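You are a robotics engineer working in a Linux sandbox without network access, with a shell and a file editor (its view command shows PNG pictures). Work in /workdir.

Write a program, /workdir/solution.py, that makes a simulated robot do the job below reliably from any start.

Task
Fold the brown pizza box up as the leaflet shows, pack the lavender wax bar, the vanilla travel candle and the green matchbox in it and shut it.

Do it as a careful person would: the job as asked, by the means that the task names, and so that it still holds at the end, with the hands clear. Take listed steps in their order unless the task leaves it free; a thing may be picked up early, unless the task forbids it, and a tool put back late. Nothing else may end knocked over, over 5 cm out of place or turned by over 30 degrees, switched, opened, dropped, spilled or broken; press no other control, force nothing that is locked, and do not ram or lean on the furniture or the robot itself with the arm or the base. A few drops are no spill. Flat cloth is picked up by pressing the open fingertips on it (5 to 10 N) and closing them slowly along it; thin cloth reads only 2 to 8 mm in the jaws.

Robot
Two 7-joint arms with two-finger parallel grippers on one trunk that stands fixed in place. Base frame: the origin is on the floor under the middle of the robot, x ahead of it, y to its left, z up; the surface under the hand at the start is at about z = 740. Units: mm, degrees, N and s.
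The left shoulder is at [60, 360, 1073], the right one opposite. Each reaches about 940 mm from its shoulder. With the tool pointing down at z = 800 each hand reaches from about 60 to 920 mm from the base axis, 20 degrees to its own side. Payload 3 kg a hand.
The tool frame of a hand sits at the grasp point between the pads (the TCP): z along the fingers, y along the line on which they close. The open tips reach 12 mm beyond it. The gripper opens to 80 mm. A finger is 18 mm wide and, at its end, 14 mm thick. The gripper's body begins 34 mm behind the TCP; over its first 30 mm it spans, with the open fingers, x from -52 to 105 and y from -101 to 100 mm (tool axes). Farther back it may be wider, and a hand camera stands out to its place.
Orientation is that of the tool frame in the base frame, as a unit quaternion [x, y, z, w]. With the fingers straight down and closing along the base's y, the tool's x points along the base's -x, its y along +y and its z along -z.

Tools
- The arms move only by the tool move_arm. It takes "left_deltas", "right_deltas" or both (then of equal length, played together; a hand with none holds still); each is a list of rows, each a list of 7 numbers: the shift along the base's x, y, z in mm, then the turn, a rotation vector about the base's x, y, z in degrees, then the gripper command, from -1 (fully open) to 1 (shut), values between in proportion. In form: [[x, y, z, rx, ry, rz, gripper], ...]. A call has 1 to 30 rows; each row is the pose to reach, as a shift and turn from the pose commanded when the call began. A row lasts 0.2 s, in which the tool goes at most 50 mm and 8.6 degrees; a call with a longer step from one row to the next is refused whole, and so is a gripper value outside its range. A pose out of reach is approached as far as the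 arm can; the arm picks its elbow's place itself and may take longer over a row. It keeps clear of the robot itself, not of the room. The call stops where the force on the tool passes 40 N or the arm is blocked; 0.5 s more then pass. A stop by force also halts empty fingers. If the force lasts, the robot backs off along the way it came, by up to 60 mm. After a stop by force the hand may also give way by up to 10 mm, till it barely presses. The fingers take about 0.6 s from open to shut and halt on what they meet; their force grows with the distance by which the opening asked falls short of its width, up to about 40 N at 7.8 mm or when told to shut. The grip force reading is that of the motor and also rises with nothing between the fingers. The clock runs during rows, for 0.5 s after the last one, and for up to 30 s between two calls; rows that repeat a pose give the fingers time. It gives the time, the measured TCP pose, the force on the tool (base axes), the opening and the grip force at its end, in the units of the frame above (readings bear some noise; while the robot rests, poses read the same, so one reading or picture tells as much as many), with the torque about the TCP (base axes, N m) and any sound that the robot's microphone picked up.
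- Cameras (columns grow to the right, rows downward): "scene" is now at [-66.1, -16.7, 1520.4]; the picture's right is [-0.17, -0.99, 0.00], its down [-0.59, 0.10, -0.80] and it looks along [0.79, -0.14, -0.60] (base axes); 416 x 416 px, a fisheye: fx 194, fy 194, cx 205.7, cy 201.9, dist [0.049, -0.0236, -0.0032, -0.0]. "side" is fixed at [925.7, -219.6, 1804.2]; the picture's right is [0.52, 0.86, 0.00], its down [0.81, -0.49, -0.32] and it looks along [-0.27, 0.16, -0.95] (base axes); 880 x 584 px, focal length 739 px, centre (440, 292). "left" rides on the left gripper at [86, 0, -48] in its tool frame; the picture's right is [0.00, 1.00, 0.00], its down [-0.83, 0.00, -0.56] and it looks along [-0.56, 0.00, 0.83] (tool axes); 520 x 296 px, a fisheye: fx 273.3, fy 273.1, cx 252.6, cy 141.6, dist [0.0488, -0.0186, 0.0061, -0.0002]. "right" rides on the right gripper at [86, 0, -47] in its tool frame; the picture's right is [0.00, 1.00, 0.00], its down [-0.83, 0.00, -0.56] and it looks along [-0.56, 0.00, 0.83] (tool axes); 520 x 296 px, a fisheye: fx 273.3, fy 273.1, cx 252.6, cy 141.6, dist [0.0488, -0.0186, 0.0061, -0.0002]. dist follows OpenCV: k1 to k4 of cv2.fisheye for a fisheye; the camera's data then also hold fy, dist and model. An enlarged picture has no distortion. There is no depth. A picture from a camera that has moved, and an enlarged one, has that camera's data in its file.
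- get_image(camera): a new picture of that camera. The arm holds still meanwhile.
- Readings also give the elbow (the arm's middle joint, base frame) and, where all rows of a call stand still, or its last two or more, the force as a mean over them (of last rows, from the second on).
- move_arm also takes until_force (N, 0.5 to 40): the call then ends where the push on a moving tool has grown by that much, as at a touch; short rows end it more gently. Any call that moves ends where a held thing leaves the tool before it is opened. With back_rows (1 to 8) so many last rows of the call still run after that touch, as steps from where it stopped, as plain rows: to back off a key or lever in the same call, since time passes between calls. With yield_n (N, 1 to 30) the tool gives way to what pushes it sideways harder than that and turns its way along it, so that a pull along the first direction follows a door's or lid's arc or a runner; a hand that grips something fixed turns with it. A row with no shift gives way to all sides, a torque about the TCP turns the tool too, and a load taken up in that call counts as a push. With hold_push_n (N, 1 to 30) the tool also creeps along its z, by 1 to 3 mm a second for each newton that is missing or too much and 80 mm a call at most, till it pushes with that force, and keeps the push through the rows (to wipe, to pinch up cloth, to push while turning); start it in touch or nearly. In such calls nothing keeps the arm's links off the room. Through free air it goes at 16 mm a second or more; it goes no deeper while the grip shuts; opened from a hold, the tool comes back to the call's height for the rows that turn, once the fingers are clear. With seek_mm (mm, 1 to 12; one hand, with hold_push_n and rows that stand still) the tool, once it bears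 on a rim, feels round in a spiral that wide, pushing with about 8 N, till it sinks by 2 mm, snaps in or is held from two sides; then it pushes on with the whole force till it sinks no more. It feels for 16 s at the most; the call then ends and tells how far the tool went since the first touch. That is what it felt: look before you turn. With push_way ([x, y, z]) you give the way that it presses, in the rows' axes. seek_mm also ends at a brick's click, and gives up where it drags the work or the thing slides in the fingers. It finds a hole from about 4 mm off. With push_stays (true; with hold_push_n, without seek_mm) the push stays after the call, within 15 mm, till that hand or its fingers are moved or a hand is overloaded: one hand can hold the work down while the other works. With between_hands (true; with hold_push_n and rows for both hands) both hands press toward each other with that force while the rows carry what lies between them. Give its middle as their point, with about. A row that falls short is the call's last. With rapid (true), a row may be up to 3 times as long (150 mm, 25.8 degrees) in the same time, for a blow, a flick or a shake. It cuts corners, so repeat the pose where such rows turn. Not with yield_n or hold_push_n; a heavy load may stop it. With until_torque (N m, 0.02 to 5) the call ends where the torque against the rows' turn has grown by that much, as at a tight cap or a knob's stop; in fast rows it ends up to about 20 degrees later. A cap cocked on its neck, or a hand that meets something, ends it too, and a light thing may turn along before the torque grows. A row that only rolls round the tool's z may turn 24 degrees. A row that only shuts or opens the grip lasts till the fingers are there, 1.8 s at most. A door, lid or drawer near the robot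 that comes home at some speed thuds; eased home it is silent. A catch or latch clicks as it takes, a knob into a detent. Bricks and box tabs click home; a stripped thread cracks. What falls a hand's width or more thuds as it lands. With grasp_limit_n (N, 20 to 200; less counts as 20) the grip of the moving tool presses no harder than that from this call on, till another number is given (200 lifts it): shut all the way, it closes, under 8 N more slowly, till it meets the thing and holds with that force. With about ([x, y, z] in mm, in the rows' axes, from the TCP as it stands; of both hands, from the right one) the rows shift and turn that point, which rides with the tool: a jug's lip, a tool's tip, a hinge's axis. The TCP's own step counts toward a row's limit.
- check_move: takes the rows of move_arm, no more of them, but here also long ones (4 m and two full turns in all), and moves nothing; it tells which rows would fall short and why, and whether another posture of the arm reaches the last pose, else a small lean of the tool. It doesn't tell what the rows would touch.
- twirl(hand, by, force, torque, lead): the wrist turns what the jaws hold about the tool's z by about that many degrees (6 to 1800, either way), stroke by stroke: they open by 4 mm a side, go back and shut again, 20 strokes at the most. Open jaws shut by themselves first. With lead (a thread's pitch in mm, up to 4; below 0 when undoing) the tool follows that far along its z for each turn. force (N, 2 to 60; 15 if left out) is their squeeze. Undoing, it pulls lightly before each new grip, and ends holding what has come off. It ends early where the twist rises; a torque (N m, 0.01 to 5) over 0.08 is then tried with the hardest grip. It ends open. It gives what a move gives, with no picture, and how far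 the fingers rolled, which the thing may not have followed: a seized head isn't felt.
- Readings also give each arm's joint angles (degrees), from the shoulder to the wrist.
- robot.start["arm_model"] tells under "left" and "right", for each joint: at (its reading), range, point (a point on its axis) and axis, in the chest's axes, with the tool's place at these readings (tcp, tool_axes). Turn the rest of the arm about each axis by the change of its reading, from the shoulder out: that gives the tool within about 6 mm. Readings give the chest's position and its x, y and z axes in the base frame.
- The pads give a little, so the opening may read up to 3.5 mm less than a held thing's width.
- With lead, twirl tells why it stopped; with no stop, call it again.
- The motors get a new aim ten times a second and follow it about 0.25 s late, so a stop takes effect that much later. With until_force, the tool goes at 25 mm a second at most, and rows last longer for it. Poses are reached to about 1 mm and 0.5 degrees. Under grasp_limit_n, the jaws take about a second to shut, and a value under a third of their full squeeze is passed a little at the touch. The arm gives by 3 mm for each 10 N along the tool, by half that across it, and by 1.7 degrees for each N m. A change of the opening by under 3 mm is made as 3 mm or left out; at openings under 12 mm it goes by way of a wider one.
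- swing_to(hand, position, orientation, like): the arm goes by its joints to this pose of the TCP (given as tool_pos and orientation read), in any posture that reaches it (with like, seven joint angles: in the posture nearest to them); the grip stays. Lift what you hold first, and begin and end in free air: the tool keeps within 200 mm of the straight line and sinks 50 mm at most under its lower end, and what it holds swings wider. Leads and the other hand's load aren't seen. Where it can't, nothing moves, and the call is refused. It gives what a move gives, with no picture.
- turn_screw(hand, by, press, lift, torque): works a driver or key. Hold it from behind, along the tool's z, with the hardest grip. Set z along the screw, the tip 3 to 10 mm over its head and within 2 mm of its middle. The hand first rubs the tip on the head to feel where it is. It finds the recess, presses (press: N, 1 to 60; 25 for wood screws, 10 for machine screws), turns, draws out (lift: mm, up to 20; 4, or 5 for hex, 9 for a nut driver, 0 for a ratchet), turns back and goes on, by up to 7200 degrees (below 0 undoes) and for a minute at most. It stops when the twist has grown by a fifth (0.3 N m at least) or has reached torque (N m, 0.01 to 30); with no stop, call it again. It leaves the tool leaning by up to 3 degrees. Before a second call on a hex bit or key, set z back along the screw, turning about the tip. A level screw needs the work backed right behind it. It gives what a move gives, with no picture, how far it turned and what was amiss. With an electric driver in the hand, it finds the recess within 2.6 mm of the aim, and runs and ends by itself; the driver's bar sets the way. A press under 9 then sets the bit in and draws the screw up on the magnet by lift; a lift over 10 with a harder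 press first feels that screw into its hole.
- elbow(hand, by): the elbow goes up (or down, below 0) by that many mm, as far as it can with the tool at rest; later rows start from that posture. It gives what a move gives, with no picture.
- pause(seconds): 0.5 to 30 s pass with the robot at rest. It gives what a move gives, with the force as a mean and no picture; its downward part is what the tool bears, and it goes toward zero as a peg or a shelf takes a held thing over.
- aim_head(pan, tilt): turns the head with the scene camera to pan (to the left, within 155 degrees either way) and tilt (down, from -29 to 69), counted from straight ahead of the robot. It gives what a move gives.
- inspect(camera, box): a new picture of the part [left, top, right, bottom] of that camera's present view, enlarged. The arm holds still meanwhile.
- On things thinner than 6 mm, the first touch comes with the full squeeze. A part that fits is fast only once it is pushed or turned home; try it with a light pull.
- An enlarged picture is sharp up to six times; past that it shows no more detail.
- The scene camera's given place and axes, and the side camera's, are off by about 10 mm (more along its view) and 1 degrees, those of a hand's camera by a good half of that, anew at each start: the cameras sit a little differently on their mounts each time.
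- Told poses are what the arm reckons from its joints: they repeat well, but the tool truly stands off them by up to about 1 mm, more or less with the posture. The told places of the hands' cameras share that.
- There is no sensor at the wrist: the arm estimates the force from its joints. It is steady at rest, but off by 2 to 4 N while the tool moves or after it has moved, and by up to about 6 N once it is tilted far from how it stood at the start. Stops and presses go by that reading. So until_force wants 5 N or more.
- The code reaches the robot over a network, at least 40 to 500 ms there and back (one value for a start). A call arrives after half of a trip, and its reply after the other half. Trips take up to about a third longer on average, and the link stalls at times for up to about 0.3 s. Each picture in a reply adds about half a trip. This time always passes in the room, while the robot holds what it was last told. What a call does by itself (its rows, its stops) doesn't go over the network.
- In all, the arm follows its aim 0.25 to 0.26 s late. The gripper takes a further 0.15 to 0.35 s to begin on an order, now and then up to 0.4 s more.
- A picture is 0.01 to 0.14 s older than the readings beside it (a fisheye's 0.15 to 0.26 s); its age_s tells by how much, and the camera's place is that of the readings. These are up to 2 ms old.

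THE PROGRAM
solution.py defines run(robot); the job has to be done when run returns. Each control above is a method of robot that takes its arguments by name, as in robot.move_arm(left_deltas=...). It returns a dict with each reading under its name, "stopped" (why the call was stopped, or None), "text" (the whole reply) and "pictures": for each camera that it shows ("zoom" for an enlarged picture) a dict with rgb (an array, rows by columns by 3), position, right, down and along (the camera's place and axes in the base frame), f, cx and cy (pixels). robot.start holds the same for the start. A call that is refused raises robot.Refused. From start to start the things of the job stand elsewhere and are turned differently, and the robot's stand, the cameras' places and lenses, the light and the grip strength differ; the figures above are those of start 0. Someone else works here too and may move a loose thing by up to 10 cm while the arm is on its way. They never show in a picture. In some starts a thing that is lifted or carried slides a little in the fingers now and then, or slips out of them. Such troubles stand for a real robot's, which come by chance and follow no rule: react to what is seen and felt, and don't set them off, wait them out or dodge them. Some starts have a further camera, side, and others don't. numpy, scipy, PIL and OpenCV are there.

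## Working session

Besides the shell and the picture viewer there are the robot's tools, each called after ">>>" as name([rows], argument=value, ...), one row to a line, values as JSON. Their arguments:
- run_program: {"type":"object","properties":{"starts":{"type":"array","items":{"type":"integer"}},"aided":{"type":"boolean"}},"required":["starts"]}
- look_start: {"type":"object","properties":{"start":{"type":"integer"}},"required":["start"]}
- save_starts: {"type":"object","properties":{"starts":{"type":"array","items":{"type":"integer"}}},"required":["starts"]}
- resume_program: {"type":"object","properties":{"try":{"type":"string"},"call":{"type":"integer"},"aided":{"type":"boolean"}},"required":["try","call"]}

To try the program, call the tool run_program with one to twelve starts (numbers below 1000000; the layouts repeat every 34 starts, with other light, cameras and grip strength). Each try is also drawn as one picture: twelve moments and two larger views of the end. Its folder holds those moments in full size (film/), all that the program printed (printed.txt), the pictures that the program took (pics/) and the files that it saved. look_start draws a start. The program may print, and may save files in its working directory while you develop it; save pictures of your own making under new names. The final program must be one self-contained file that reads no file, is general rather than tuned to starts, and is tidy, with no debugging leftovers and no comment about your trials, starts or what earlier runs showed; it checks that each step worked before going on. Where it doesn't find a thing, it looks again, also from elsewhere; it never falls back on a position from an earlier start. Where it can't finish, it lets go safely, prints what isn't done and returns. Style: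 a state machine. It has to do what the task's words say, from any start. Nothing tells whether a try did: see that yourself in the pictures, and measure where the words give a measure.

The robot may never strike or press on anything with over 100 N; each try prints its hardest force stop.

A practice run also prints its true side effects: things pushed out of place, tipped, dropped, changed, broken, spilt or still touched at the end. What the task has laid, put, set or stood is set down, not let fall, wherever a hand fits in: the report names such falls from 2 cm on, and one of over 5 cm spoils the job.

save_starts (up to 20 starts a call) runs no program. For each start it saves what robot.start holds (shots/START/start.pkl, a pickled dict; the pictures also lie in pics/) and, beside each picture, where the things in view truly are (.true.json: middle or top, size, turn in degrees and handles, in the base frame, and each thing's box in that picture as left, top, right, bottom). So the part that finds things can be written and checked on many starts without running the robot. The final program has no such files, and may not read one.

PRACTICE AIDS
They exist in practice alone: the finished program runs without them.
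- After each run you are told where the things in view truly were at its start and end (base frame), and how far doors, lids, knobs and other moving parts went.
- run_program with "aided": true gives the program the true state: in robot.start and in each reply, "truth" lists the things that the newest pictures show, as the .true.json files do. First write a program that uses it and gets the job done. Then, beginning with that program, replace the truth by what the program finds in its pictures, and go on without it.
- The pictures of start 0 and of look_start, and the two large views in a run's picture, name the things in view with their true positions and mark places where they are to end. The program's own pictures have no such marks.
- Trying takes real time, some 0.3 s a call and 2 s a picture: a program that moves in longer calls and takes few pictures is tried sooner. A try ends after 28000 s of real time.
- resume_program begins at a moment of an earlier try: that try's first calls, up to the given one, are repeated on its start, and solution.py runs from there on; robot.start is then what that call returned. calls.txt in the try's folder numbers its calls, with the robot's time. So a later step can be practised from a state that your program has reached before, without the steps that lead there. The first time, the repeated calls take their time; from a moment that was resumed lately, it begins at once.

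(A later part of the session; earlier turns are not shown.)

>>> run_program(starts=[0,6,7,8,10,11,12,13,15,17], aided=true)

```text
start 0: the program ran to its end; ended at 1232 s after 696 calls; force stops 0; side effects: none; picture: runs/070_start0/film.png
truly, at the start (base frame, mm): brown pizza box middle [660.0, -54.0, 741.0], turned -6.0 degrees; lavender wax bar middle [627.0, -466.0, 749.0], turned -159.0 degrees; brown pizza box inside top [661.0, -52.0, 743.0], turned -6.0 degrees; vanilla travel candle middle [590.0, -317.0, 751.0], turned -169.0 degrees; green matchbox middle [759.0, -338.0, 748.0], turned -51.0 degrees; brown pizza box left back ear middle [566.0, 66.0, 741.0], turned to 0.0 degrees (shut 90.0, open 0.0); brown pizza box left lid wing middle [587.0, 174.0, 741.0], turned to 0.0 degrees (shut 90.0, open 0.0); brown pizza box back wall middle [671.0, 57.0, 741.0], turned to -0.0 degrees (shut 90.0, open 0.0); brown pizza box lid middle [682.0, 161.0, 741.0], turned to 0.0 degrees (shut 90.0, open 0.0); brown pizza box left side middle [555.0, -43.0, 741.0], turned to 0.0 degrees (shut 90.0, open 0.0); brown pizza box lid flap middle [692.0, 262.0, 741.0], turned to 0.0 degrees (shut 90.0, open 0.0); brown pizza box right lid wing middle [777.0, 155.0, 741.0], turned to 0.0 degrees (shut 90.0, open 0.0); brown pizza box right back ear middle [776.0, 46.0, 741.0], turned to 0.0 degrees (shut 90.0, open 0.0); brown pizza box inner wall middle [644.0, -218.0, 741.0], turned to 0.0 degrees (shut 90.0, open 0.0); brown pizza box left front ear middle [544.0, -155.0, 741.0], turned to -0.0 degrees (shut 90.0, open 0.0); brown pizza box right side middle [766.0, -64.0, 741.0], turned to 0.0 degrees (shut 90.0, open 0.0)
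truly, at the end (base frame, mm): brown pizza box middle [569.0, 47.0, 741.0], turned -2.0 degrees; lavender wax bar middle [600.0, 56.0, 752.0], turned -92.0 degrees; brown pizza box inside top [569.0, 48.0, 743.0], turned -2.0 degrees; vanilla travel candle middle [535.0, 24.0, 754.0], turned 99.0 degrees; green matchbox middle [538.0, 86.0, 751.0], turned -91.0 degrees; brown pizza box wall top middle [566.0, -37.0, 790.0], turned to 88.8 degrees (shut 90.0, open 0.0); brown pizza box lid flap middle [566.0, -28.0, 772.0], turned to 87.5 degrees (shut 90.0, open 0.0); brown pizza box front wall middle [566.0, -40.0, 766.0], turned to 89.4 degrees (shut 90.0, open 0.0); brown pizza box inner wall middle [566.0, -33.0, 766.0], turned to 90.3 degrees (shut 90.0, open 0.0); brown pizza box right front ear middle [618.0, -39.0, 766.0], turned to 89.6 degrees (shut 90.0, open 0.0); brown pizza box left front ear middle [513.0, -35.0, 766.0], turned to 89.6 degrees (shut 90.0, open 0.0); brown pizza box lid middle [569.0, 54.0, 790.0], turned to 92.0 degrees (shut 90.0, open 0.0); brown pizza box back wall middle [572.0, 134.0, 766.0], turned to 87.3 degrees (shut 90.0, open 0.0); brown pizza box left back ear middle [517.0, 132.0, 766.0], turned to 89.4 degrees (shut 90.0, open 0.0); brown pizza box right back ear middle [627.0, 128.0, 766.0], turned to 89.4 degrees (shut 90.0, open 0.0); brown pizza box right lid wing middle [644.0, 48.0, 772.0], turned to 95.8 degrees (shut 90.0, open 0.0)
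truly, parts that move: brown pizza box left back ear turns from 90 (shut) to 0 (open) degrees: 0 at the start, 0 to 154.6 on the way, 89.4 at the end; brown pizza box left lid wing turns from 90 (shut) to 0 (open) degrees: 0 at the start, 0 to 160.5 on the way, 94.9 at the end; brown pizza box back wall turns from 90 (shut) to 0 (open) degrees: -0 at the start, -0.3 to 90.5 on the way, 87.3 at the end; brown pizza box lid turns from 90 (shut) to 0 (open) degrees: 0 at the start, -0.7 to 92 on the way, 92 at the end; brown pizza box left side turns from 90 (shut) to 0 (open) degrees: 0 at the start, -0.1 to 128.8 on the way, 89.1 at the end; brown pizza box lid flap turns from 90 (shut) to 0 (open) degrees: 0 at the start, 0 to 106.3 on the way, 87.5 at the end; brown pizza box right lid wing turns from 90 (shut) to 0 (open) degrees: 0 at the start, 0 to 161.6 on the way, 95.8 at the end; brown pizza box right back ear turns from 90 (shut) to 0 (open) degrees: 0 at the start, -3.8 to 155.5 on the way, 89.4 at the end
folding the lid's wings up: the edge was not felt
The box is folded, packed and shut.

start 6: the program ran to its end; ended at 644 s after 394 calls; force stops 0; side effects: none; picture: runs/070_start6/film.png
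truly, at the start (base frame, mm): brown pizza box middle [585.0, -80.0, 741.0], turned -14.0 degrees; lavender wax bar middle [712.0, -317.0, 749.0], turned -173.0 degrees; brown pizza box inside top [586.0, -78.0, 743.0], turned -14.0 degrees; vanilla travel candle middle [751.0, -228.0, 751.0], turned 76.0 degrees; green matchbox middle [687.0, -433.0, 748.0], turned -178.0 degrees; brown pizza box left back ear middle [509.0, 52.0, 741.0], turned to 0.0 degrees (shut 90.0, open 0.0); brown pizza box left side middle [483.0, -55.0, 741.0], turned to 0.0 degrees (shut 90.0, open 0.0); brown pizza box back wall middle [611.0, 28.0, 741.0], turned to -0.0 degrees (shut 90.0, open 0.0); brown pizza box left lid wing middle [544.0, 156.0, 741.0], turned to 0.0 degrees (shut 90.0, open 0.0); brown pizza box lid middle [636.0, 131.0, 741.0], turned to 0.0 degrees (shut 90.0, open 0.0); brown pizza box inner wall middle [547.0, -240.0, 741.0], turned to 0.0 degrees (shut 90.0, open 0.0); brown pizza box left front ear middle [457.0, -164.0, 741.0], turned to -0.0 degrees (shut 90.0, open 0.0); brown pizza box wall top middle [553.0, -214.0, 741.0], turned to -0.0 degrees (shut 90.0, open 0.0); brown pizza box right back ear middle [714.0, 3.0, 741.0], turned to 0.0 degrees (shut 90.0, open 0.0); brown pizza box front wall middle [560.0, -187.0, 741.0], turned to -0.0 degrees (shut 90.0, open 0.0); brown pizza box right side middle [688.0, -104.0, 741.0], turned to 0.0 degrees (shut 90.0, open 0.0)
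truly, at the end (base frame, mm): brown pizza box middle [536.0, 132.0, 742.0], turned 0.0 degrees; lavender wax bar middle [712.0, -317.0, 749.0], turned -173.0 degrees; brown pizza box inside top [536.0, 134.0, 743.0], turned 0.0 degrees; vanilla travel candle middle [751.0, -228.0, 751.0], turned 76.0 degrees; green matchbox middle [687.0, -433.0, 748.0], turned -178.0 degrees; brown pizza box wall top middle [537.0, 49.0, 790.0], turned to 88.8 degrees (shut 90.0, open 0.0); brown pizza box front wall middle [537.0, 45.0, 766.0], turned to 89.4 degrees (shut 90.0, open 0.0); brown pizza box inner wall middle [537.0, 52.0, 766.0], turned to 90.3 degrees (shut 90.0, open 0.0); brown pizza box lid middle [535.0, 348.0, 741.0], turned to 0.0 degrees (shut 90.0, open 0.0); brown pizza box left front ear middle [485.0, 48.0, 766.0], turned to 89.6 degrees (shut 90.0, open 0.0); brown pizza box right front ear middle [590.0, 49.0, 766.0], turned to 89.6 degrees (shut 90.0, open 0.0); brown pizza box lid flap middle [534.0, 449.0, 742.0], turned to 0.1 degrees (shut 90.0, open 0.0); brown pizza box right lid wing middle [631.0, 352.0, 742.0], turned to 0.2 degrees (shut 90.0, open 0.0); brown pizza box left lid wing middle [439.0, 351.0, 742.0], turned to 0.1 degrees (shut 90.0, open 0.0); brown pizza box right back ear middle [591.0, 214.0, 766.0], turned to 92.5 degrees (shut 90.0, open 0.0); brown pizza box left back ear middle [481.0, 215.0, 766.0], turned to 90.7 degrees (shut 90.0, open 0.0)
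truly, parts that move: brown pizza box left back ear turns from 90 (shut) to 0 (open) degrees: 0 at the start, 0 to 155 on the way, 90.7 at the end; brown pizza box left side turns from 90 (shut) to 0 (open) degrees: 0 at the start, -0.2 to 128.3 on the way, 89.8 at the end; brown pizza box back wall turns from 90 (shut) to 0 (open) degrees: -0 at the start, -0.4 to 1.1 on the way, -0 at the end; brown pizza box left lid wing turns from 90 (shut) to 0 (open) degrees: 0 at the start, 0 to 0.2 on the way, 0.1 at the end; brown pizza box lid turns from 90 (shut) to 0 (open) degrees: 0 at the start, 0 to 0.1 on the way, 0 at the end; brown pizza box inner wall turns from 90 (shut) to 0 (open) degrees: 0 at the start, 0 to 107.6 on the way, 90.3 at the end; brown pizza box left front ear turns from 90 (shut) to 0 (open) degrees: -0 at the start, -0 to 149.4 on the way, 89.6 at the end; brown pizza box wall top turns from 90 (shut) to 0 (open) degrees: -0 at the start, -0.2 to 98 on the way, 88.8 at the end
Stopped: could not lock the inner wall. Not done: locking the inner wall, bringing the lid within reach, folding the lid's wings up, folding the lid's flap up, folding the back wall up, packing the goods, shutting the lid

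start 7: the program ran to its end; ended at 1030 s after 668 calls; force stops 0; side effects: none; picture: runs/070_start7/film.png
truly, at the start (base frame, mm): brown pizza box middle [645.0, -81.0, 741.0], turned -9.0 degrees; lavender wax bar middle [644.0, -439.0, 749.0], turned -173.0 degrees; brown pizza box inside top [645.0, -79.0, 743.0], turned -9.0 degrees; vanilla travel candle middle [546.0, -382.0, 751.0], turned 6.0 degrees; green matchbox middle [761.0, -292.0, 748.0], turned -19.0 degrees; brown pizza box left back ear middle [558.0, 45.0, 741.0], turned to 0.0 degrees (shut 90.0, open 0.0); brown pizza box back wall middle [662.0, 29.0, 741.0], turned to -0.0 degrees (shut 90.0, open 0.0); brown pizza box left lid wing middle [585.0, 151.0, 741.0], turned to 0.0 degrees (shut 90.0, open 0.0); brown pizza box left side middle [541.0, -64.0, 741.0], turned to 0.0 degrees (shut 90.0, open 0.0); brown pizza box lid middle [679.0, 133.0, 741.0], turned to 0.0 degrees (shut 90.0, open 0.0); brown pizza box right back ear middle [766.0, 12.0, 741.0], turned to 0.0 degrees (shut 90.0, open 0.0); brown pizza box right lid wing middle [774.0, 121.0, 741.0], turned to 0.0 degrees (shut 90.0, open 0.0); brown pizza box right side middle [749.0, -97.0, 741.0], turned to 0.0 degrees (shut 90.0, open 0.0); brown pizza box lid flap middle [695.0, 233.0, 741.0], turned to 0.0 degrees (shut 90.0, open 0.0); brown pizza box left front ear middle [523.0, -175.0, 741.0], turned to -0.0 degrees (shut 90.0, open 0.0); brown pizza box front wall middle [628.0, -190.0, 741.0], turned to -0.0 degrees (shut 90.0, open 0.0)
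truly, at the end (base frame, mm): brown pizza box middle [569.0, 49.0, 741.0], turned -3.0 degrees; lavender wax bar middle [600.0, 60.0, 752.0], turned -92.0 degrees; brown pizza box inside top [569.0, 50.0, 743.0], turned -3.0 degrees; vanilla travel candle middle [534.0, 29.0, 754.0], turned -87.0 degrees; green matchbox middle [538.0, 90.0, 751.0], turned -93.0 degrees; brown pizza box wall top middle [565.0, -35.0, 790.0], turned to 88.0 degrees (shut 90.0, open 0.0); brown pizza box lid flap middle [565.0, -26.0, 771.0], turned to 87.3 degrees (shut 90.0, open 0.0); brown pizza box front wall middle [565.0, -38.0, 766.0], turned to 89.4 degrees (shut 90.0, open 0.0); brown pizza box inner wall middle [565.0, -31.0, 766.0], turned to 91.1 degrees (shut 90.0, open 0.0); brown pizza box right front ear middle [618.0, -37.0, 766.0], turned to 89.6 degrees (shut 90.0, open 0.0); brown pizza box left front ear middle [512.0, -32.0, 766.0], turned to 89.6 degrees (shut 90.0, open 0.0); brown pizza box back wall middle [573.0, 136.0, 766.0], turned to 87.4 degrees (shut 90.0, open 0.0); brown pizza box lid middle [569.0, 56.0, 790.0], turned to 92.3 degrees (shut 90.0, open 0.0); brown pizza box left back ear middle [518.0, 135.0, 766.0], turned to 89.4 degrees (shut 90.0, open 0.0); brown pizza box right back ear middle [627.0, 130.0, 766.0], turned to 89.4 degrees (shut 90.0, open 0.0); brown pizza box right lid wing middle [644.0, 49.0, 771.0], turned to 95.1 degrees (shut 90.0, open 0.0)
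truly, parts that move: brown pizza box left back ear turns from 90 (shut) to 0 (open) degrees: 0 at the start, 0 to 155.1 on the way, 89.4 at the end; brown pizza box back wall turns from 90 (shut) to 0 (open) degrees: -0 at the start, -0.6 to 90.5 on the way, 87.4 at the end; brown pizza box left lid wing turns from 90 (shut) to 0 (open) degrees: 0 at the start, 0 to 159.6 on the way, 94.3 at the end; brown pizza box left side turns from 90 (shut) to 0 (open) degrees: 0 at the start, 0 to 128.2 on the way, 89.1 at the end; brown pizza box lid turns from 90 (shut) to 0 (open) degrees: 0 at the start, -0.5 to 92.3 on the way, 92.3 at the end; brown pizza box right back ear turns from 90 (shut) to 0 (open) degrees: 0 at the start, -3.4 to 156.1 on the way, 89.4 at the end; brown pizza box right lid wing turns from 90 (shut) to 0 (open) degrees: 0 at the start, 0 to 160.9 on the way, 95.1 at the end; brown pizza box right side turns from 90 (shut) to 0 (open) degrees: 0 at the start, 0 to 136.9 on the way, 89.2 at the end
The box is folded, packed and shut.

start 8: the program ran to its end; ended at 680 s after 410 calls; force stops 0; side effects: none; picture: runs/070_start8/film.png
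truly, at the start (base frame, mm): brown pizza box middle [598.0, 53.0, 741.0], turned 15.0 degrees; lavender wax bar middle [723.0, -325.0, 749.0], turned -113.0 degrees; brown pizza box inside top [598.0, 54.0, 743.0], turned 15.0 degrees; vanilla travel candle middle [631.0, -417.0, 751.0], turned 172.0 degrees; green matchbox middle [598.0, -315.0, 748.0], turned 36.0 degrees; brown pizza box left back ear middle [467.0, 131.0, 741.0], turned to 0.0 degrees (shut 90.0, open 0.0); brown pizza box left side middle [497.0, 24.0, 741.0], turned to 0.0 degrees (shut 90.0, open 0.0); brown pizza box left lid wing middle [448.0, 239.0, 741.0], turned to 0.0 degrees (shut 90.0, open 0.0); brown pizza box left front ear middle [527.0, -84.0, 741.0], turned to -0.0 degrees (shut 90.0, open 0.0); brown pizza box back wall middle [569.0, 159.0, 741.0], turned to -0.0 degrees (shut 90.0, open 0.0); brown pizza box inner wall middle [642.0, -107.0, 741.0], turned to 0.0 degrees (shut 90.0, open 0.0); brown pizza box wall top middle [635.0, -81.0, 741.0], turned to -0.0 degrees (shut 90.0, open 0.0); brown pizza box lid middle [541.0, 261.0, 741.0], turned to -0.0 degrees (shut 90.0, open 0.0); brown pizza box front wall middle [628.0, -54.0, 741.0], turned to -0.0 degrees (shut 90.0, open 0.0); brown pizza box right back ear middle [671.0, 187.0, 741.0], turned to 0.0 degrees (shut 90.0, open 0.0); brown pizza box right side middle [700.0, 81.0, 741.0], turned to 0.0 degrees (shut 90.0, open 0.0)
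truly, at the end (base frame, mm): brown pizza box middle [546.0, 144.0, 741.0], turned 3.0 degrees; lavender wax bar middle [723.0, -325.0, 749.0], turned -113.0 degrees; brown pizza box inside top [546.0, 145.0, 743.0], turned 3.0 degrees; vanilla travel candle middle [631.0, -417.0, 751.0], turned 172.0 degrees; green matchbox middle [598.0, -315.0, 748.0], turned 36.0 degrees; brown pizza box wall top middle [550.0, 60.0, 790.0], turned to 88.7 degrees (shut 90.0, open 0.0); brown pizza box front wall middle [550.0, 57.0, 766.0], turned to 89.4 degrees (shut 90.0, open 0.0); brown pizza box inner wall middle [550.0, 64.0, 766.0], turned to 90.5 degrees (shut 90.0, open 0.0); brown pizza box left front ear middle [498.0, 58.0, 766.0], turned to 89.6 degrees (shut 90.0, open 0.0); brown pizza box lid middle [536.0, 360.0, 741.0], turned to -0.0 degrees (shut 90.0, open 0.0); brown pizza box right front ear middle [603.0, 63.0, 766.0], turned to 89.6 degrees (shut 90.0, open 0.0); brown pizza box lid flap middle [531.0, 460.0, 742.0], turned to 0.0 degrees (shut 90.0, open 0.0); brown pizza box right lid wing middle [631.0, 367.0, 742.0], turned to 0.2 degrees (shut 90.0, open 0.0); brown pizza box left lid wing middle [440.0, 358.0, 742.0], turned to 0.1 degrees (shut 90.0, open 0.0); brown pizza box right back ear middle [597.0, 229.0, 766.0], turned to 91.0 degrees (shut 90.0, open 0.0); brown pizza box left back ear middle [488.0, 225.0, 766.0], turned to 88.6 degrees (shut 90.0, open 0.0)
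truly, parts that move: brown pizza box left back ear turns from 90 (shut) to 0 (open) degrees: 0 at the start, 0 to 155.1 on the way, 88.6 at the end; brown pizza box left side turns from 90 (shut) to 0 (open) degrees: 0 at the start, -0.1 to 128.4 on the way, 89.8 at the end; brown pizza box left lid wing turns from 90 (shut) to 0 (open) degrees: 0 at the start, 0 to 0.1 on the way, 0.1 at the end; brown pizza box left front ear turns from 90 (shut) to 0 (open) degrees: -0 at the start, -0 to 148.8 on the way, 89.6 at the end; brown pizza box back wall turns from 90 (shut) to 0 (open) degrees: -0 at the start, -0.5 to 1.2 on the way, -0 at the end; brown pizza box inner wall turns from 90 (shut) to 0 (open) degrees: 0 at the start, 0 to 109.4 on the way, 90.5 at the end; brown pizza box wall top turns from 90 (shut) to 0 (open) degrees: -0 at the start, -0.1 to 98.1 on the way, 88.7 at the end; brown pizza box lid turns from 90 (shut) to 0 (open) degrees: -0 at the start, -0 to 0.1 on the way, -0 at the end
raising the front wall: the edge was not felt
Stopped: could not lock the inner wall. Not done: locking the inner wall, bringing the lid within reach, folding the lid's wings up, folding the lid's flap up, folding the back wall up, packing the goods, shutting the lid

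start 10: the program ran to its end; ended at 710 s after 382 calls; force stops 0; side effects: none; picture: runs/070_start10/film.png
truly, at the start (base frame, mm): brown pizza box middle [652.0, 23.0, 741.0], turned -7.0 degrees; lavender wax bar middle [579.0, -298.0, 749.0], turned -151.0 degrees; brown pizza box inside top [652.0, 25.0, 743.0], turned -7.0 degrees; vanilla travel candle middle [700.0, -249.0, 751.0], turned 16.0 degrees; green matchbox middle [824.0, -316.0, 748.0], turned 111.0 degrees; brown pizza box back wall middle [665.0, 133.0, 741.0], turned to -0.0 degrees (shut 90.0, open 0.0); brown pizza box left back ear middle [560.0, 145.0, 741.0], turned to 0.0 degrees (shut 90.0, open 0.0); brown pizza box left side middle [547.0, 35.0, 741.0], turned to 0.0 degrees (shut 90.0, open 0.0); brown pizza box lid middle [677.0, 238.0, 741.0], turned to 0.0 degrees (shut 90.0, open 0.0); brown pizza box left lid wing middle [583.0, 252.0, 741.0], turned to 0.0 degrees (shut 90.0, open 0.0); brown pizza box right back ear middle [770.0, 120.0, 741.0], turned to 0.0 degrees (shut 90.0, open 0.0); brown pizza box inner wall middle [633.0, -141.0, 741.0], turned to 0.0 degrees (shut 90.0, open 0.0); brown pizza box right side middle [757.0, 11.0, 741.0], turned to 0.0 degrees (shut 90.0, open 0.0); brown pizza box right lid wing middle [773.0, 230.0, 741.0], turned to 0.0 degrees (shut 90.0, open 0.0); brown pizza box wall top middle [636.0, -114.0, 741.0], turned to -0.0 degrees (shut 90.0, open 0.0); brown pizza box left front ear middle [534.0, -77.0, 741.0], turned to -0.0 degrees (shut 90.0, open 0.0)
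truly, at the end (base frame, mm): brown pizza box middle [587.0, 142.0, 742.0], turned 1.0 degrees; lavender wax bar middle [579.0, -298.0, 749.0], turned -151.0 degrees; brown pizza box inside top [587.0, 144.0, 743.0], turned 1.0 degrees; vanilla travel candle middle [700.0, -249.0, 751.0], turned 16.0 degrees; green matchbox middle [824.0, -316.0, 748.0], turned 111.0 degrees; brown pizza box wall top middle [589.0, 59.0, 790.0], turned to 89.0 degrees (shut 90.0, open 0.0); brown pizza box front wall middle [589.0, 55.0, 766.0], turned to 89.4 degrees (shut 90.0, open 0.0); brown pizza box inner wall middle [589.0, 62.0, 766.0], turned to 90.1 degrees (shut 90.0, open 0.0); brown pizza box left front ear middle [536.0, 58.0, 765.0], turned to 89.6 degrees (shut 90.0, open 0.0); brown pizza box lid middle [584.0, 358.0, 741.0], turned to 0.0 degrees (shut 90.0, open 0.0); brown pizza box right front ear middle [641.0, 60.0, 766.0], turned to 89.6 degrees (shut 90.0, open 0.0); brown pizza box lid flap middle [582.0, 459.0, 742.0], turned to 0.0 degrees (shut 90.0, open 0.0); brown pizza box right lid wing middle [679.0, 363.0, 742.0], turned to 0.2 degrees (shut 90.0, open 0.0); brown pizza box left lid wing middle [488.0, 360.0, 742.0], turned to 0.1 degrees (shut 90.0, open 0.0); brown pizza box right back ear middle [641.0, 225.0, 766.0], turned to 92.2 degrees (shut 90.0, open 0.0); brown pizza box left back ear middle [531.0, 225.0, 765.0], turned to 89.3 degrees (shut 90.0, open 0.0)
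truly, parts that move: brown pizza box back wall turns from 90 (shut) to 0 (open) degrees: -0 at the start, -0.6 to 0.1 on the way, -0 at the end; brown pizza box left back ear turns from 90 (shut) to 0 (open) degrees: 0 at the start, 0 to 152.7 on the way, 89.3 at the end; brown pizza box left side turns from 90 (shut) to 0 (open) degrees: 0 at the start, -0.2 to 128.7 on the way, 90 at the end; brown pizza box lid turns from 90 (shut) to 0 (open) degrees: 0 at the start, 0 to 0.1 on the way, 0 at the end; brown pizza box left lid wing turns from 90 (shut) to 0 (open) degrees: 0 at the start, 0 to 0.1 on the way, 0.1 at the end; brown pizza box right back ear turns from 90 (shut) to 0 (open) degrees: 0 at the start, -3.7 to 157.5 on the way, 92.2 at the end; brown pizza box inner wall turns from 90 (shut) to 0 (open) degrees: 0 at the start, 0 to 111.1 on the way, 90.1 at the end; brown pizza box right side turns from 90 (shut) to 0 (open) degrees: 0 at the start, 0 to 137.1 on the way, 89.3 at the end
Stopped: could not lock the inner wall. Not done: locking the inner wall, bringing the lid within reach, folding the lid's wings up, folding the lid's flap up, folding the back wall up, packing the goods, shutting the lid

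start 11: the program ran to its end; ended at 571 s after 366 calls; force stops 1, the hardest at 40 N; side effects: none; picture: runs/070_start11/film.png
truly, at the start (base frame, mm): brown pizza box middle [669.0, 3.0, 741.0], turned 27.0 degrees; lavender wax bar middle [744.0, -364.0, 749.0], turned -7.0 degrees; brown pizza box inside top [668.0, 5.0, 743.0], turned 27.0 degrees; vanilla travel candle middle [610.0, -255.0, 751.0], turned 92.0 degrees; green matchbox middle [591.0, -419.0, 748.0], turned 114.0 degrees; brown pizza box left back ear middle [525.0, 54.0, 741.0], turned to 0.0 degrees (shut 90.0, open 0.0); brown pizza box left lid wing middle [485.0, 156.0, 741.0], turned to 0.0 degrees (shut 90.0, open 0.0); brown pizza box back wall middle [619.0, 102.0, 741.0], turned to -0.0 degrees (shut 90.0, open 0.0); brown pizza box lid middle [572.0, 196.0, 741.0], turned to -0.0 degrees (shut 90.0, open 0.0); brown pizza box left side middle [575.0, -44.0, 741.0], turned to 0.0 degrees (shut 90.0, open 0.0); brown pizza box lid flap middle [526.0, 286.0, 741.0], turned to 0.0 degrees (shut 90.0, open 0.0); brown pizza box right lid wing middle [656.0, 242.0, 741.0], turned to 0.0 degrees (shut 90.0, open 0.0); brown pizza box right back ear middle [714.0, 149.0, 741.0], turned to 0.0 degrees (shut 90.0, open 0.0); brown pizza box left front ear middle [626.0, -145.0, 741.0], turned to -0.0 degrees (shut 90.0, open 0.0); brown pizza box right side middle [764.0, 51.0, 741.0], turned to 0.0 degrees (shut 90.0, open 0.0); brown pizza box front wall middle [719.0, -96.0, 741.0], turned to -0.0 degrees (shut 90.0, open 0.0)
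truly, at the end (base frame, mm): brown pizza box middle [593.0, 136.0, 742.0], turned 2.0 degrees; lavender wax bar middle [744.0, -364.0, 749.0], turned -7.0 degrees; brown pizza box inside top [593.0, 138.0, 743.0], turned 2.0 degrees; vanilla travel candle middle [610.0, -255.0, 751.0], turned 92.0 degrees; green matchbox middle [591.0, -419.0, 748.0], turned 114.0 degrees; brown pizza box wall top middle [597.0, 53.0, 790.0], turned to 90.3 degrees (shut 90.0, open 0.0); brown pizza box front wall middle [597.0, 49.0, 766.0], turned to 89.4 degrees (shut 90.0, open 0.0); brown pizza box inner wall middle [597.0, 57.0, 766.0], turned to 88.8 degrees (shut 90.0, open 0.0); brown pizza box left front ear middle [544.0, 51.0, 766.0], turned to 89.6 degrees (shut 90.0, open 0.0); brown pizza box lid middle [585.0, 352.0, 741.0], turned to 0.1 degrees (shut 90.0, open 0.0); brown pizza box right front ear middle [649.0, 55.0, 766.0], turned to 89.6 degrees (shut 90.0, open 0.0); brown pizza box lid flap middle [581.0, 453.0, 742.0], turned to 0.1 degrees (shut 90.0, open 0.0); brown pizza box right lid wing middle [681.0, 359.0, 742.0], turned to 0.1 degrees (shut 90.0, open 0.0); brown pizza box left lid wing middle [489.0, 352.0, 742.0], turned to 0.0 degrees (shut 90.0, open 0.0); brown pizza box right back ear middle [645.0, 222.0, 766.0], turned to 90.0 degrees (shut 90.0, open 0.0); brown pizza box left back ear middle [536.0, 219.0, 766.0], turned to 87.1 degrees (shut 90.0, open 0.0)
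truly, parts that move: brown pizza box left back ear turns from 90 (shut) to 0 (open) degrees: 0 at the start, 0 to 155.1 on the way, 87.1 at the end; brown pizza box left lid wing turns from 90 (shut) to 0 (open) degrees: 0 at the start, 0 to 0.1 on the way, 0 at the end; brown pizza box back wall turns from 90 (shut) to 0 (open) degrees: -0 at the start, -0.4 to 1 on the way, -0.1 at the end; brown pizza box lid turns from 90 (shut) to 0 (open) degrees: -0 at the start, -0 to 0.1 on the way, 0.1 at the end; brown pizza box left side turns from 90 (shut) to 0 (open) degrees: 0 at the start, -0.2 to 127.1 on the way, 89.9 at the end; brown pizza box lid flap turns from 90 (shut) to 0 (open) degrees: 0 at the start, 0 to 0.1 on the way, 0.1 at the end; brown pizza box right lid wing turns from 90 (shut) to 0 (open) degrees: 0 at the start, 0 to 0.1 on the way, 0.1 at the end; brown pizza box right back ear turns from 90 (shut) to 0 (open) degrees: 0 at the start, -4.5 to 154.1 on the way, 90 at the end
locking the inner wall: stopped in row 14 (right hand): the force on the tool passed its limit at 40 N
Stopped: could not lock the inner wall. Not done: locking the inner wall, bringing the lid within reach, folding the lid's wings up, folding the lid's flap up, folding the back wall up, packing the goods, shutting the lid

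start 12: the program ran to its end; ended at 1057 s after 652 calls; force stops 0; side effects: none; picture: runs/070_start12/film.png
truly, at the start (base frame, mm): brown pizza box middle [644.0, -31.0, 741.0], turned 23.0 degrees; lavender wax bar middle [560.0, -413.0, 749.0], turned -19.0 degrees; brown pizza box inside top [644.0, -29.0, 743.0], turned 23.0 degrees; vanilla travel candle middle [581.0, -273.0, 751.0], turned -167.0 degrees; green matchbox middle [698.0, -415.0, 748.0], turned 88.0 degrees; brown pizza box back wall middle [602.0, 71.0, 741.0], turned to -0.0 degrees (shut 90.0, open 0.0); brown pizza box right back ear middle [699.0, 112.0, 741.0], turned to 0.0 degrees (shut 90.0, open 0.0); brown pizza box right side middle [742.0, 10.0, 741.0], turned to 0.0 degrees (shut 90.0, open 0.0); brown pizza box left back ear middle [505.0, 30.0, 741.0], turned to 0.0 degrees (shut 90.0, open 0.0); brown pizza box left side middle [547.0, -72.0, 741.0], turned to 0.0 degrees (shut 90.0, open 0.0); brown pizza box lid middle [561.0, 169.0, 741.0], turned to 0.0 degrees (shut 90.0, open 0.0); brown pizza box right lid wing middle [648.0, 209.0, 741.0], turned to 0.0 degrees (shut 90.0, open 0.0); brown pizza box front wall middle [687.0, -133.0, 741.0], turned to -0.0 degrees (shut 90.0, open 0.0); brown pizza box left lid wing middle [471.0, 135.0, 741.0], turned to 0.0 degrees (shut 90.0, open 0.0); brown pizza box right front ear middle [785.0, -94.0, 741.0], turned to -0.0 degrees (shut 90.0, open 0.0); brown pizza box wall top middle [698.0, -158.0, 741.0], turned to -0.0 degrees (shut 90.0, open 0.0)
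truly, at the end (base frame, mm): brown pizza box middle [560.0, 47.0, 741.0], turned -5.0 degrees; lavender wax bar middle [592.0, 57.0, 752.0], turned -94.0 degrees; vanilla travel candle middle [523.0, 29.0, 754.0], turned 99.0 degrees; green matchbox middle [530.0, 89.0, 751.0], turned 86.0 degrees; brown pizza box wall top middle [553.0, -36.0, 790.0], turned to 88.3 degrees (shut 90.0, open 0.0); brown pizza box lid flap middle [554.0, -28.0, 771.0], turned to 87.2 degrees (shut 90.0, open 0.0); brown pizza box front wall middle [553.0, -39.0, 766.0], turned to 89.4 degrees (shut 90.0, open 0.0); brown pizza box inner wall middle [553.0, -32.0, 766.0], turned to 90.8 degrees (shut 90.0, open 0.0); brown pizza box right front ear middle [606.0, -40.0, 766.0], turned to 89.6 degrees (shut 90.0, open 0.0); brown pizza box left front ear middle [501.0, -31.0, 766.0], turned to 89.6 degrees (shut 90.0, open 0.0); brown pizza box back wall middle [567.0, 135.0, 766.0], turned to 87.4 degrees (shut 90.0, open 0.0); brown pizza box lid middle [561.0, 55.0, 790.0], turned to 92.4 degrees (shut 90.0, open 0.0); brown pizza box left back ear middle [512.0, 135.0, 766.0], turned to 89.4 degrees (shut 90.0, open 0.0); brown pizza box right side middle [642.0, 41.0, 766.0], turned to 89.2 degrees (shut 90.0, open 0.0); brown pizza box left lid wing middle [485.0, 58.0, 771.0], turned to 93.7 degrees (shut 90.0, open 0.0); brown pizza box left side middle [478.0, 54.0, 766.0], turned to 89.2 degrees (shut 90.0, open 0.0)
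truly, parts that move: brown pizza box back wall turns from 90 (shut) to 0 (open) degrees: -0 at the start, -0.4 to 90.4 on the way, 87.4 at the end; brown pizza box right back ear turns from 90 (shut) to 0 (open) degrees: 0 at the start, -5.5 to 155.6 on the way, 89.4 at the end; brown pizza box right side turns from 90 (shut) to 0 (open) degrees: 0 at the start, 0 to 138.3 on the way, 89.2 at the end; brown pizza box left back ear turns from 90 (shut) to 0 (open) degrees: 0 at the start, 0 to 155.4 on the way, 89.4 at the end; brown pizza box left side turns from 90 (shut) to 0 (open) degrees: 0 at the start, -0.1 to 127.2 on the way, 89.2 at the end; brown pizza box lid turns from 90 (shut) to 0 (open) degrees: 0 at the start, -0.5 to 92.4 on the way, 92.4 at the end; brown pizza box right lid wing turns from 90 (shut) to 0 (open) degrees: 0 at the start, 0 to 162.1 on the way, 95.6 at the end; brown pizza box front wall turns from 90 (shut) to 0 (open) degrees: -0 at the start, -0.2 to 90.6 on the way, 89.4 at the end
The box is folded, packed and shut.

start 13: the program ran to its end; ended at 626 s after 401 calls; force stops 1, the hardest at 41 N; side effects: none; picture: runs/070_start13/film.png
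truly, at the start (base frame, mm): brown pizza box middle [696.0, -19.0, 741.0], turned 19.0 degrees; lavender wax bar middle [806.0, -329.0, 749.0], turned -148.0 degrees; brown pizza box inside top [695.0, -18.0, 743.0], turned 19.0 degrees; vanilla travel candle middle [696.0, -282.0, 751.0], turned 169.0 degrees; green matchbox middle [617.0, -387.0, 748.0], turned 29.0 degrees; brown pizza box lid middle [624.0, 185.0, 741.0], turned to -0.0 degrees (shut 90.0, open 0.0); brown pizza box back wall middle [659.0, 85.0, 741.0], turned to -0.0 degrees (shut 90.0, open 0.0); brown pizza box left lid wing middle [533.0, 156.0, 741.0], turned to 0.0 degrees (shut 90.0, open 0.0); brown pizza box left back ear middle [560.0, 50.0, 741.0], turned to 0.0 degrees (shut 90.0, open 0.0); brown pizza box right lid wing middle [714.0, 219.0, 741.0], turned to 0.0 degrees (shut 90.0, open 0.0); brown pizza box right back ear middle [759.0, 119.0, 741.0], turned to 0.0 degrees (shut 90.0, open 0.0); brown pizza box lid flap middle [591.0, 280.0, 741.0], turned to 0.0 degrees (shut 90.0, open 0.0); brown pizza box left side middle [596.0, -54.0, 741.0], turned to 0.0 degrees (shut 90.0, open 0.0); brown pizza box right side middle [795.0, 15.0, 741.0], turned to 0.0 degrees (shut 90.0, open 0.0); brown pizza box left front ear middle [633.0, -160.0, 741.0], turned to -0.0 degrees (shut 90.0, open 0.0); brown pizza box front wall middle [732.0, -124.0, 741.0], turned to -0.0 degrees (shut 90.0, open 0.0)
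truly, at the end (base frame, mm): brown pizza box middle [618.0, 127.0, 742.0], turned 0.0 degrees; lavender wax bar middle [806.0, -329.0, 749.0], turned -148.0 degrees; brown pizza box inside top [618.0, 129.0, 743.0], turned 0.0 degrees; vanilla travel candle middle [696.0, -282.0, 751.0], turned 169.0 degrees; green matchbox middle [617.0, -387.0, 748.0], turned 29.0 degrees; brown pizza box wall top middle [617.0, 44.0, 790.0], turned to 90.1 degrees (shut 90.0, open 0.0); brown pizza box front wall middle [617.0, 40.0, 766.0], turned to 89.4 degrees (shut 90.0, open 0.0); brown pizza box inner wall middle [617.0, 48.0, 766.0], turned to 89.0 degrees (shut 90.0, open 0.0); brown pizza box lid middle [619.0, 344.0, 741.0], turned to 0.1 degrees (shut 90.0, open 0.0); brown pizza box right front ear middle [669.0, 43.0, 766.0], turned to 89.6 degrees (shut 90.0, open 0.0); brown pizza box left front ear middle [565.0, 44.0, 765.0], turned to 89.6 degrees (shut 90.0, open 0.0); brown pizza box lid flap middle [620.0, 444.0, 742.0], turned to 0.0 degrees (shut 90.0, open 0.0); brown pizza box left lid wing middle [524.0, 347.0, 742.0], turned to 0.1 degrees (shut 90.0, open 0.0); brown pizza box right lid wing middle [715.0, 346.0, 742.0], turned to 0.2 degrees (shut 90.0, open 0.0); brown pizza box left back ear middle [564.0, 212.0, 766.0], turned to 86.9 degrees (shut 90.0, open 0.0); brown pizza box right back ear middle [673.0, 210.0, 766.0], turned to 90.9 degrees (shut 90.0, open 0.0)
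truly, parts that move: brown pizza box lid turns from 90 (shut) to 0 (open) degrees: -0 at the start, -0 to 0.1 on the way, 0.1 at the end; brown pizza box back wall turns from 90 (shut) to 0 (open) degrees: -0 at the start, -0.5 to 1.1 on the way, -0.2 at the end; brown pizza box left lid wing turns from 90 (shut) to 0 (open) degrees: 0 at the start, 0 to 0.1 on the way, 0.1 at the end; brown pizza box left back ear turns from 90 (shut) to 0 (open) degrees: 0 at the start, 0 to 155.4 on the way, 86.9 at the end; brown pizza box right lid wing turns from 90 (shut) to 0 (open) degrees: 0 at the start, 0 to 0.2 on the way, 0.2 at the end; brown pizza box right back ear turns from 90 (shut) to 0 (open) degrees: 0 at the start, -6.7 to 155.8 on the way, 90.9 at the end; brown pizza box lid flap turns from 90 (shut) to 0 (open) degrees: 0 at the start, 0 to 0.1 on the way, 0 at the end; brown pizza box left side turns from 90 (shut) to 0 (open) degrees: 0 at the start, 0 to 128.3 on the way, 90.1 at the end
locking the inner wall: stopped in row 14 (right hand): the force on the tool passed its limit at 41 N
Stopped: could not lock the inner wall. Not done: locking the inner wall, bringing the lid within reach, folding the lid's wings up, folding the lid's flap up, folding the back wall up, packing the goods, shutting the lid

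start 15: the program ran to its end; ended at 596 s after 377 calls; force stops 0; side effects: none; picture: runs/070_start15/film.png
truly, at the start (base frame, mm): brown pizza box middle [592.0, -96.0, 741.0], turned 27.0 degrees; lavender wax bar middle [768.0, -377.0, 749.0], turned 80.0 degrees; brown pizza box inside top [591.0, -95.0, 743.0], turned 27.0 degrees; vanilla travel candle middle [580.0, -390.0, 751.0], turned 166.0 degrees; green matchbox middle [769.0, -204.0, 748.0], turned -60.0 degrees; brown pizza box back wall middle [541.0, 2.0, 741.0], turned to -0.0 degrees (shut 90.0, open 0.0); brown pizza box left back ear middle [447.0, -47.0, 741.0], turned to 0.0 degrees (shut 90.0, open 0.0); brown pizza box lid middle [492.0, 96.0, 741.0], turned to -0.0 degrees (shut 90.0, open 0.0); brown pizza box right back ear middle [635.0, 50.0, 741.0], turned to 0.0 degrees (shut 90.0, open 0.0); brown pizza box left side middle [498.0, -145.0, 741.0], turned to 0.0 degrees (shut 90.0, open 0.0); brown pizza box left lid wing middle [406.0, 55.0, 741.0], turned to 0.0 degrees (shut 90.0, open 0.0); brown pizza box right side middle [685.0, -48.0, 741.0], turned to -0.0 degrees (shut 90.0, open 0.0); brown pizza box right lid wing middle [576.0, 143.0, 741.0], turned to 0.0 degrees (shut 90.0, open 0.0); brown pizza box lid flap middle [446.0, 186.0, 741.0], turned to 0.0 degrees (shut 90.0, open 0.0); brown pizza box front wall middle [642.0, -195.0, 741.0], turned to -0.0 degrees (shut 90.0, open 0.0); brown pizza box left front ear middle [549.0, -245.0, 741.0], turned to -0.0 degrees (shut 90.0, open 0.0)
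truly, at the end (base frame, mm): brown pizza box middle [537.0, 136.0, 742.0], turned 0.0 degrees; lavender wax bar middle [768.0, -377.0, 749.0], turned 80.0 degrees; brown pizza box inside top [537.0, 138.0, 743.0], turned 0.0 degrees; vanilla travel candle middle [580.0, -390.0, 751.0], turned 166.0 degrees; green matchbox middle [769.0, -204.0, 748.0], turned -60.0 degrees; brown pizza box wall top middle [536.0, 53.0, 790.0], turned to 90.3 degrees (shut 90.0, open 0.0); brown pizza box front wall middle [536.0, 49.0, 766.0], turned to 89.4 degrees (shut 90.0, open 0.0); brown pizza box inner wall middle [536.0, 56.0, 766.0], turned to 88.8 degrees (shut 90.0, open 0.0); brown pizza box lid middle [537.0, 352.0, 741.0], turned to 0.1 degrees (shut 90.0, open 0.0); brown pizza box right front ear middle [589.0, 53.0, 766.0], turned to 89.6 degrees (shut 90.0, open 0.0); brown pizza box left front ear middle [484.0, 53.0, 765.0], turned to 89.6 degrees (shut 90.0, open 0.0); brown pizza box lid flap middle [538.0, 453.0, 742.0], turned to 0.1 degrees (shut 90.0, open 0.0); brown pizza box left lid wing middle [442.0, 356.0, 742.0], turned to 0.1 degrees (shut 90.0, open 0.0); brown pizza box right lid wing middle [633.0, 355.0, 742.0], turned to 0.2 degrees (shut 90.0, open 0.0); brown pizza box left back ear middle [482.0, 220.0, 765.0], turned to 88.7 degrees (shut 90.0, open 0.0); brown pizza box right back ear middle [592.0, 219.0, 766.0], turned to 89.4 degrees (shut 90.0, open 0.0)
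truly, parts that move: brown pizza box back wall turns from 90 (shut) to 0 (open) degrees: -0 at the start, -0.4 to 0.2 on the way, -0.1 at the end; brown pizza box left back ear turns from 90 (shut) to 0 (open) degrees: 0 at the start, 0 to 156.5 on the way, 88.7 at the end; brown pizza box lid turns from 90 (shut) to 0 (open) degrees: -0 at the start, -0 to 0.1 on the way, 0.1 at the end; brown pizza box right back ear turns from 90 (shut) to 0 (open) degrees: 0 at the start, -5 to 153.2 on the way, 89.4 at the end; brown pizza box left side turns from 90 (shut) to 0 (open) degrees: 0 at the start, 0 to 127.8 on the way, 90.2 at the end; brown pizza box left lid wing turns from 90 (shut) to 0 (open) degrees: 0 at the start, 0 to 0.1 on the way, 0.1 at the end; brown pizza box right side turns from 90 (shut) to 0 (open) degrees: -0 at the start, -0 to 138 on the way, 89.3 at the end; brown pizza box right lid wing turns from 90 (shut) to 0 (open) degrees: 0 at the start, 0 to 0.2 on the way, 0.2 at the end
Stopped: could not lock the inner wall. Not done: locking the inner wall, bringing the lid within reach, folding the lid's wings up, folding the lid's flap up, folding the back wall up, packing the goods, shutting the lid

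start 17: the program ran to its end; ended at 703 s after 381 calls; force stops 2, the hardest at 40 N; side effects: none; picture: runs/070_start17/film.png
truly, at the start (base frame, mm): brown pizza box middle [671.0, 39.0, 741.0], turned 14.0 degrees; lavender wax bar middle [669.0, -281.0, 749.0], turned 39.0 degrees; brown pizza box inside top [671.0, 41.0, 743.0], turned 14.0 degrees; vanilla travel candle middle [544.0, -216.0, 751.0], turned -90.0 degrees; green matchbox middle [753.0, -389.0, 748.0], turned -81.0 degrees; brown pizza box left back ear middle [542.0, 121.0, 741.0], turned to 0.0 degrees (shut 90.0, open 0.0); brown pizza box left side middle [569.0, 14.0, 741.0], turned to 0.0 degrees (shut 90.0, open 0.0); brown pizza box left lid wing middle [525.0, 229.0, 741.0], turned to 0.0 degrees (shut 90.0, open 0.0); brown pizza box left front ear middle [596.0, -95.0, 741.0], turned to -0.0 degrees (shut 90.0, open 0.0); brown pizza box back wall middle [644.0, 147.0, 741.0], turned to -0.0 degrees (shut 90.0, open 0.0); brown pizza box lid middle [619.0, 249.0, 741.0], turned to 0.0 degrees (shut 90.0, open 0.0); brown pizza box front wall middle [698.0, -68.0, 741.0], turned to -0.0 degrees (shut 90.0, open 0.0)
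truly, at the end (base frame, mm): brown pizza box middle [583.0, 132.0, 742.0], turned 1.0 degrees; lavender wax bar middle [669.0, -281.0, 749.0], turned 39.0 degrees; brown pizza box inside top [583.0, 134.0, 743.0], turned 1.0 degrees; vanilla travel candle middle [544.0, -216.0, 751.0], turned -90.0 degrees; green matchbox middle [753.0, -389.0, 748.0], turned -81.0 degrees; brown pizza box wall top middle [584.0, 48.0, 789.0], turned to 94.2 degrees (shut 90.0, open 0.0); brown pizza box front wall middle [584.0, 45.0, 766.0], turned to 89.4 degrees (shut 90.0, open 0.0); brown pizza box inner wall middle [584.0, 52.0, 765.0], turned to 85.0 degrees (shut 90.0, open 0.0); brown pizza box lid middle [581.0, 348.0, 741.0], turned to 0.0 degrees (shut 90.0, open 0.0); brown pizza box left front ear middle [532.0, 48.0, 766.0], turned to 89.6 degrees (shut 90.0, open 0.0); brown pizza box right front ear middle [637.0, 49.0, 766.0], turned to 89.6 degrees (shut 90.0, open 0.0); brown pizza box lid flap middle [580.0, 449.0, 742.0], turned to 0.0 degrees (shut 90.0, open 0.0); brown pizza box right lid wing middle [677.0, 352.0, 742.0], turned to 0.2 degrees (shut 90.0, open 0.0); brown pizza box left lid wing middle [485.0, 350.0, 742.0], turned to 0.1 degrees (shut 90.0, open 0.0); brown pizza box right back ear middle [637.0, 215.0, 766.0], turned to 91.5 degrees (shut 90.0, open 0.0); brown pizza box left back ear middle [528.0, 215.0, 766.0], turned to 89.2 degrees (shut 90.0, open 0.0)
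truly, parts that move: brown pizza box left back ear turns from 90 (shut) to 0 (open) degrees: 0 at the start, 0 to 154.2 on the way, 89.2 at the end; brown pizza box left side turns from 90 (shut) to 0 (open) degrees: 0 at the start, -0.2 to 128.2 on the way, 90 at the end; brown pizza box left lid wing turns from 90 (shut) to 0 (open) degrees: 0 at the start, 0 to 0.1 on the way, 0.1 at the end; brown pizza box left front ear turns from 90 (shut) to 0 (open) degrees: -0 at the start, -0 to 148.3 on the way, 89.6 at the end; brown pizza box back wall turns from 90 (shut) to 0 (open) degrees: -0 at the start, -0.5 to 1.1 on the way, -0 at the end; brown pizza box lid turns from 90 (shut) to 0 (open) degrees: 0 at the start, -0.2 to 0.1 on the way, 0 at the end; brown pizza box front wall turns from 90 (shut) to 0 (open) degrees: -0 at the start, -0.2 to 90.6 on the way, 89.4 at the end; brown pizza box lid flap turns from 90 (shut) to 0 (open) degrees: 0 at the start, 0 to 0.1 on the way, 0 at the end
lining the cameras up: the views of the flat box do not agree
lining the cameras up: the views of the flat box do not agree
locking the inner wall: stopped in row 14 (right hand): the force on the tool passed its limit at 40 N
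locking the inner wall: stopped in row 14 (right hand): the force on the tool passed its limit at 40 N
Stopped: could not lock the inner wall. Not done: locking the inner wall, bringing the lid within reach, folding the lid's wings up, folding the lid's flap up, folding the back wall up, packing the goods, shutting the lid
```

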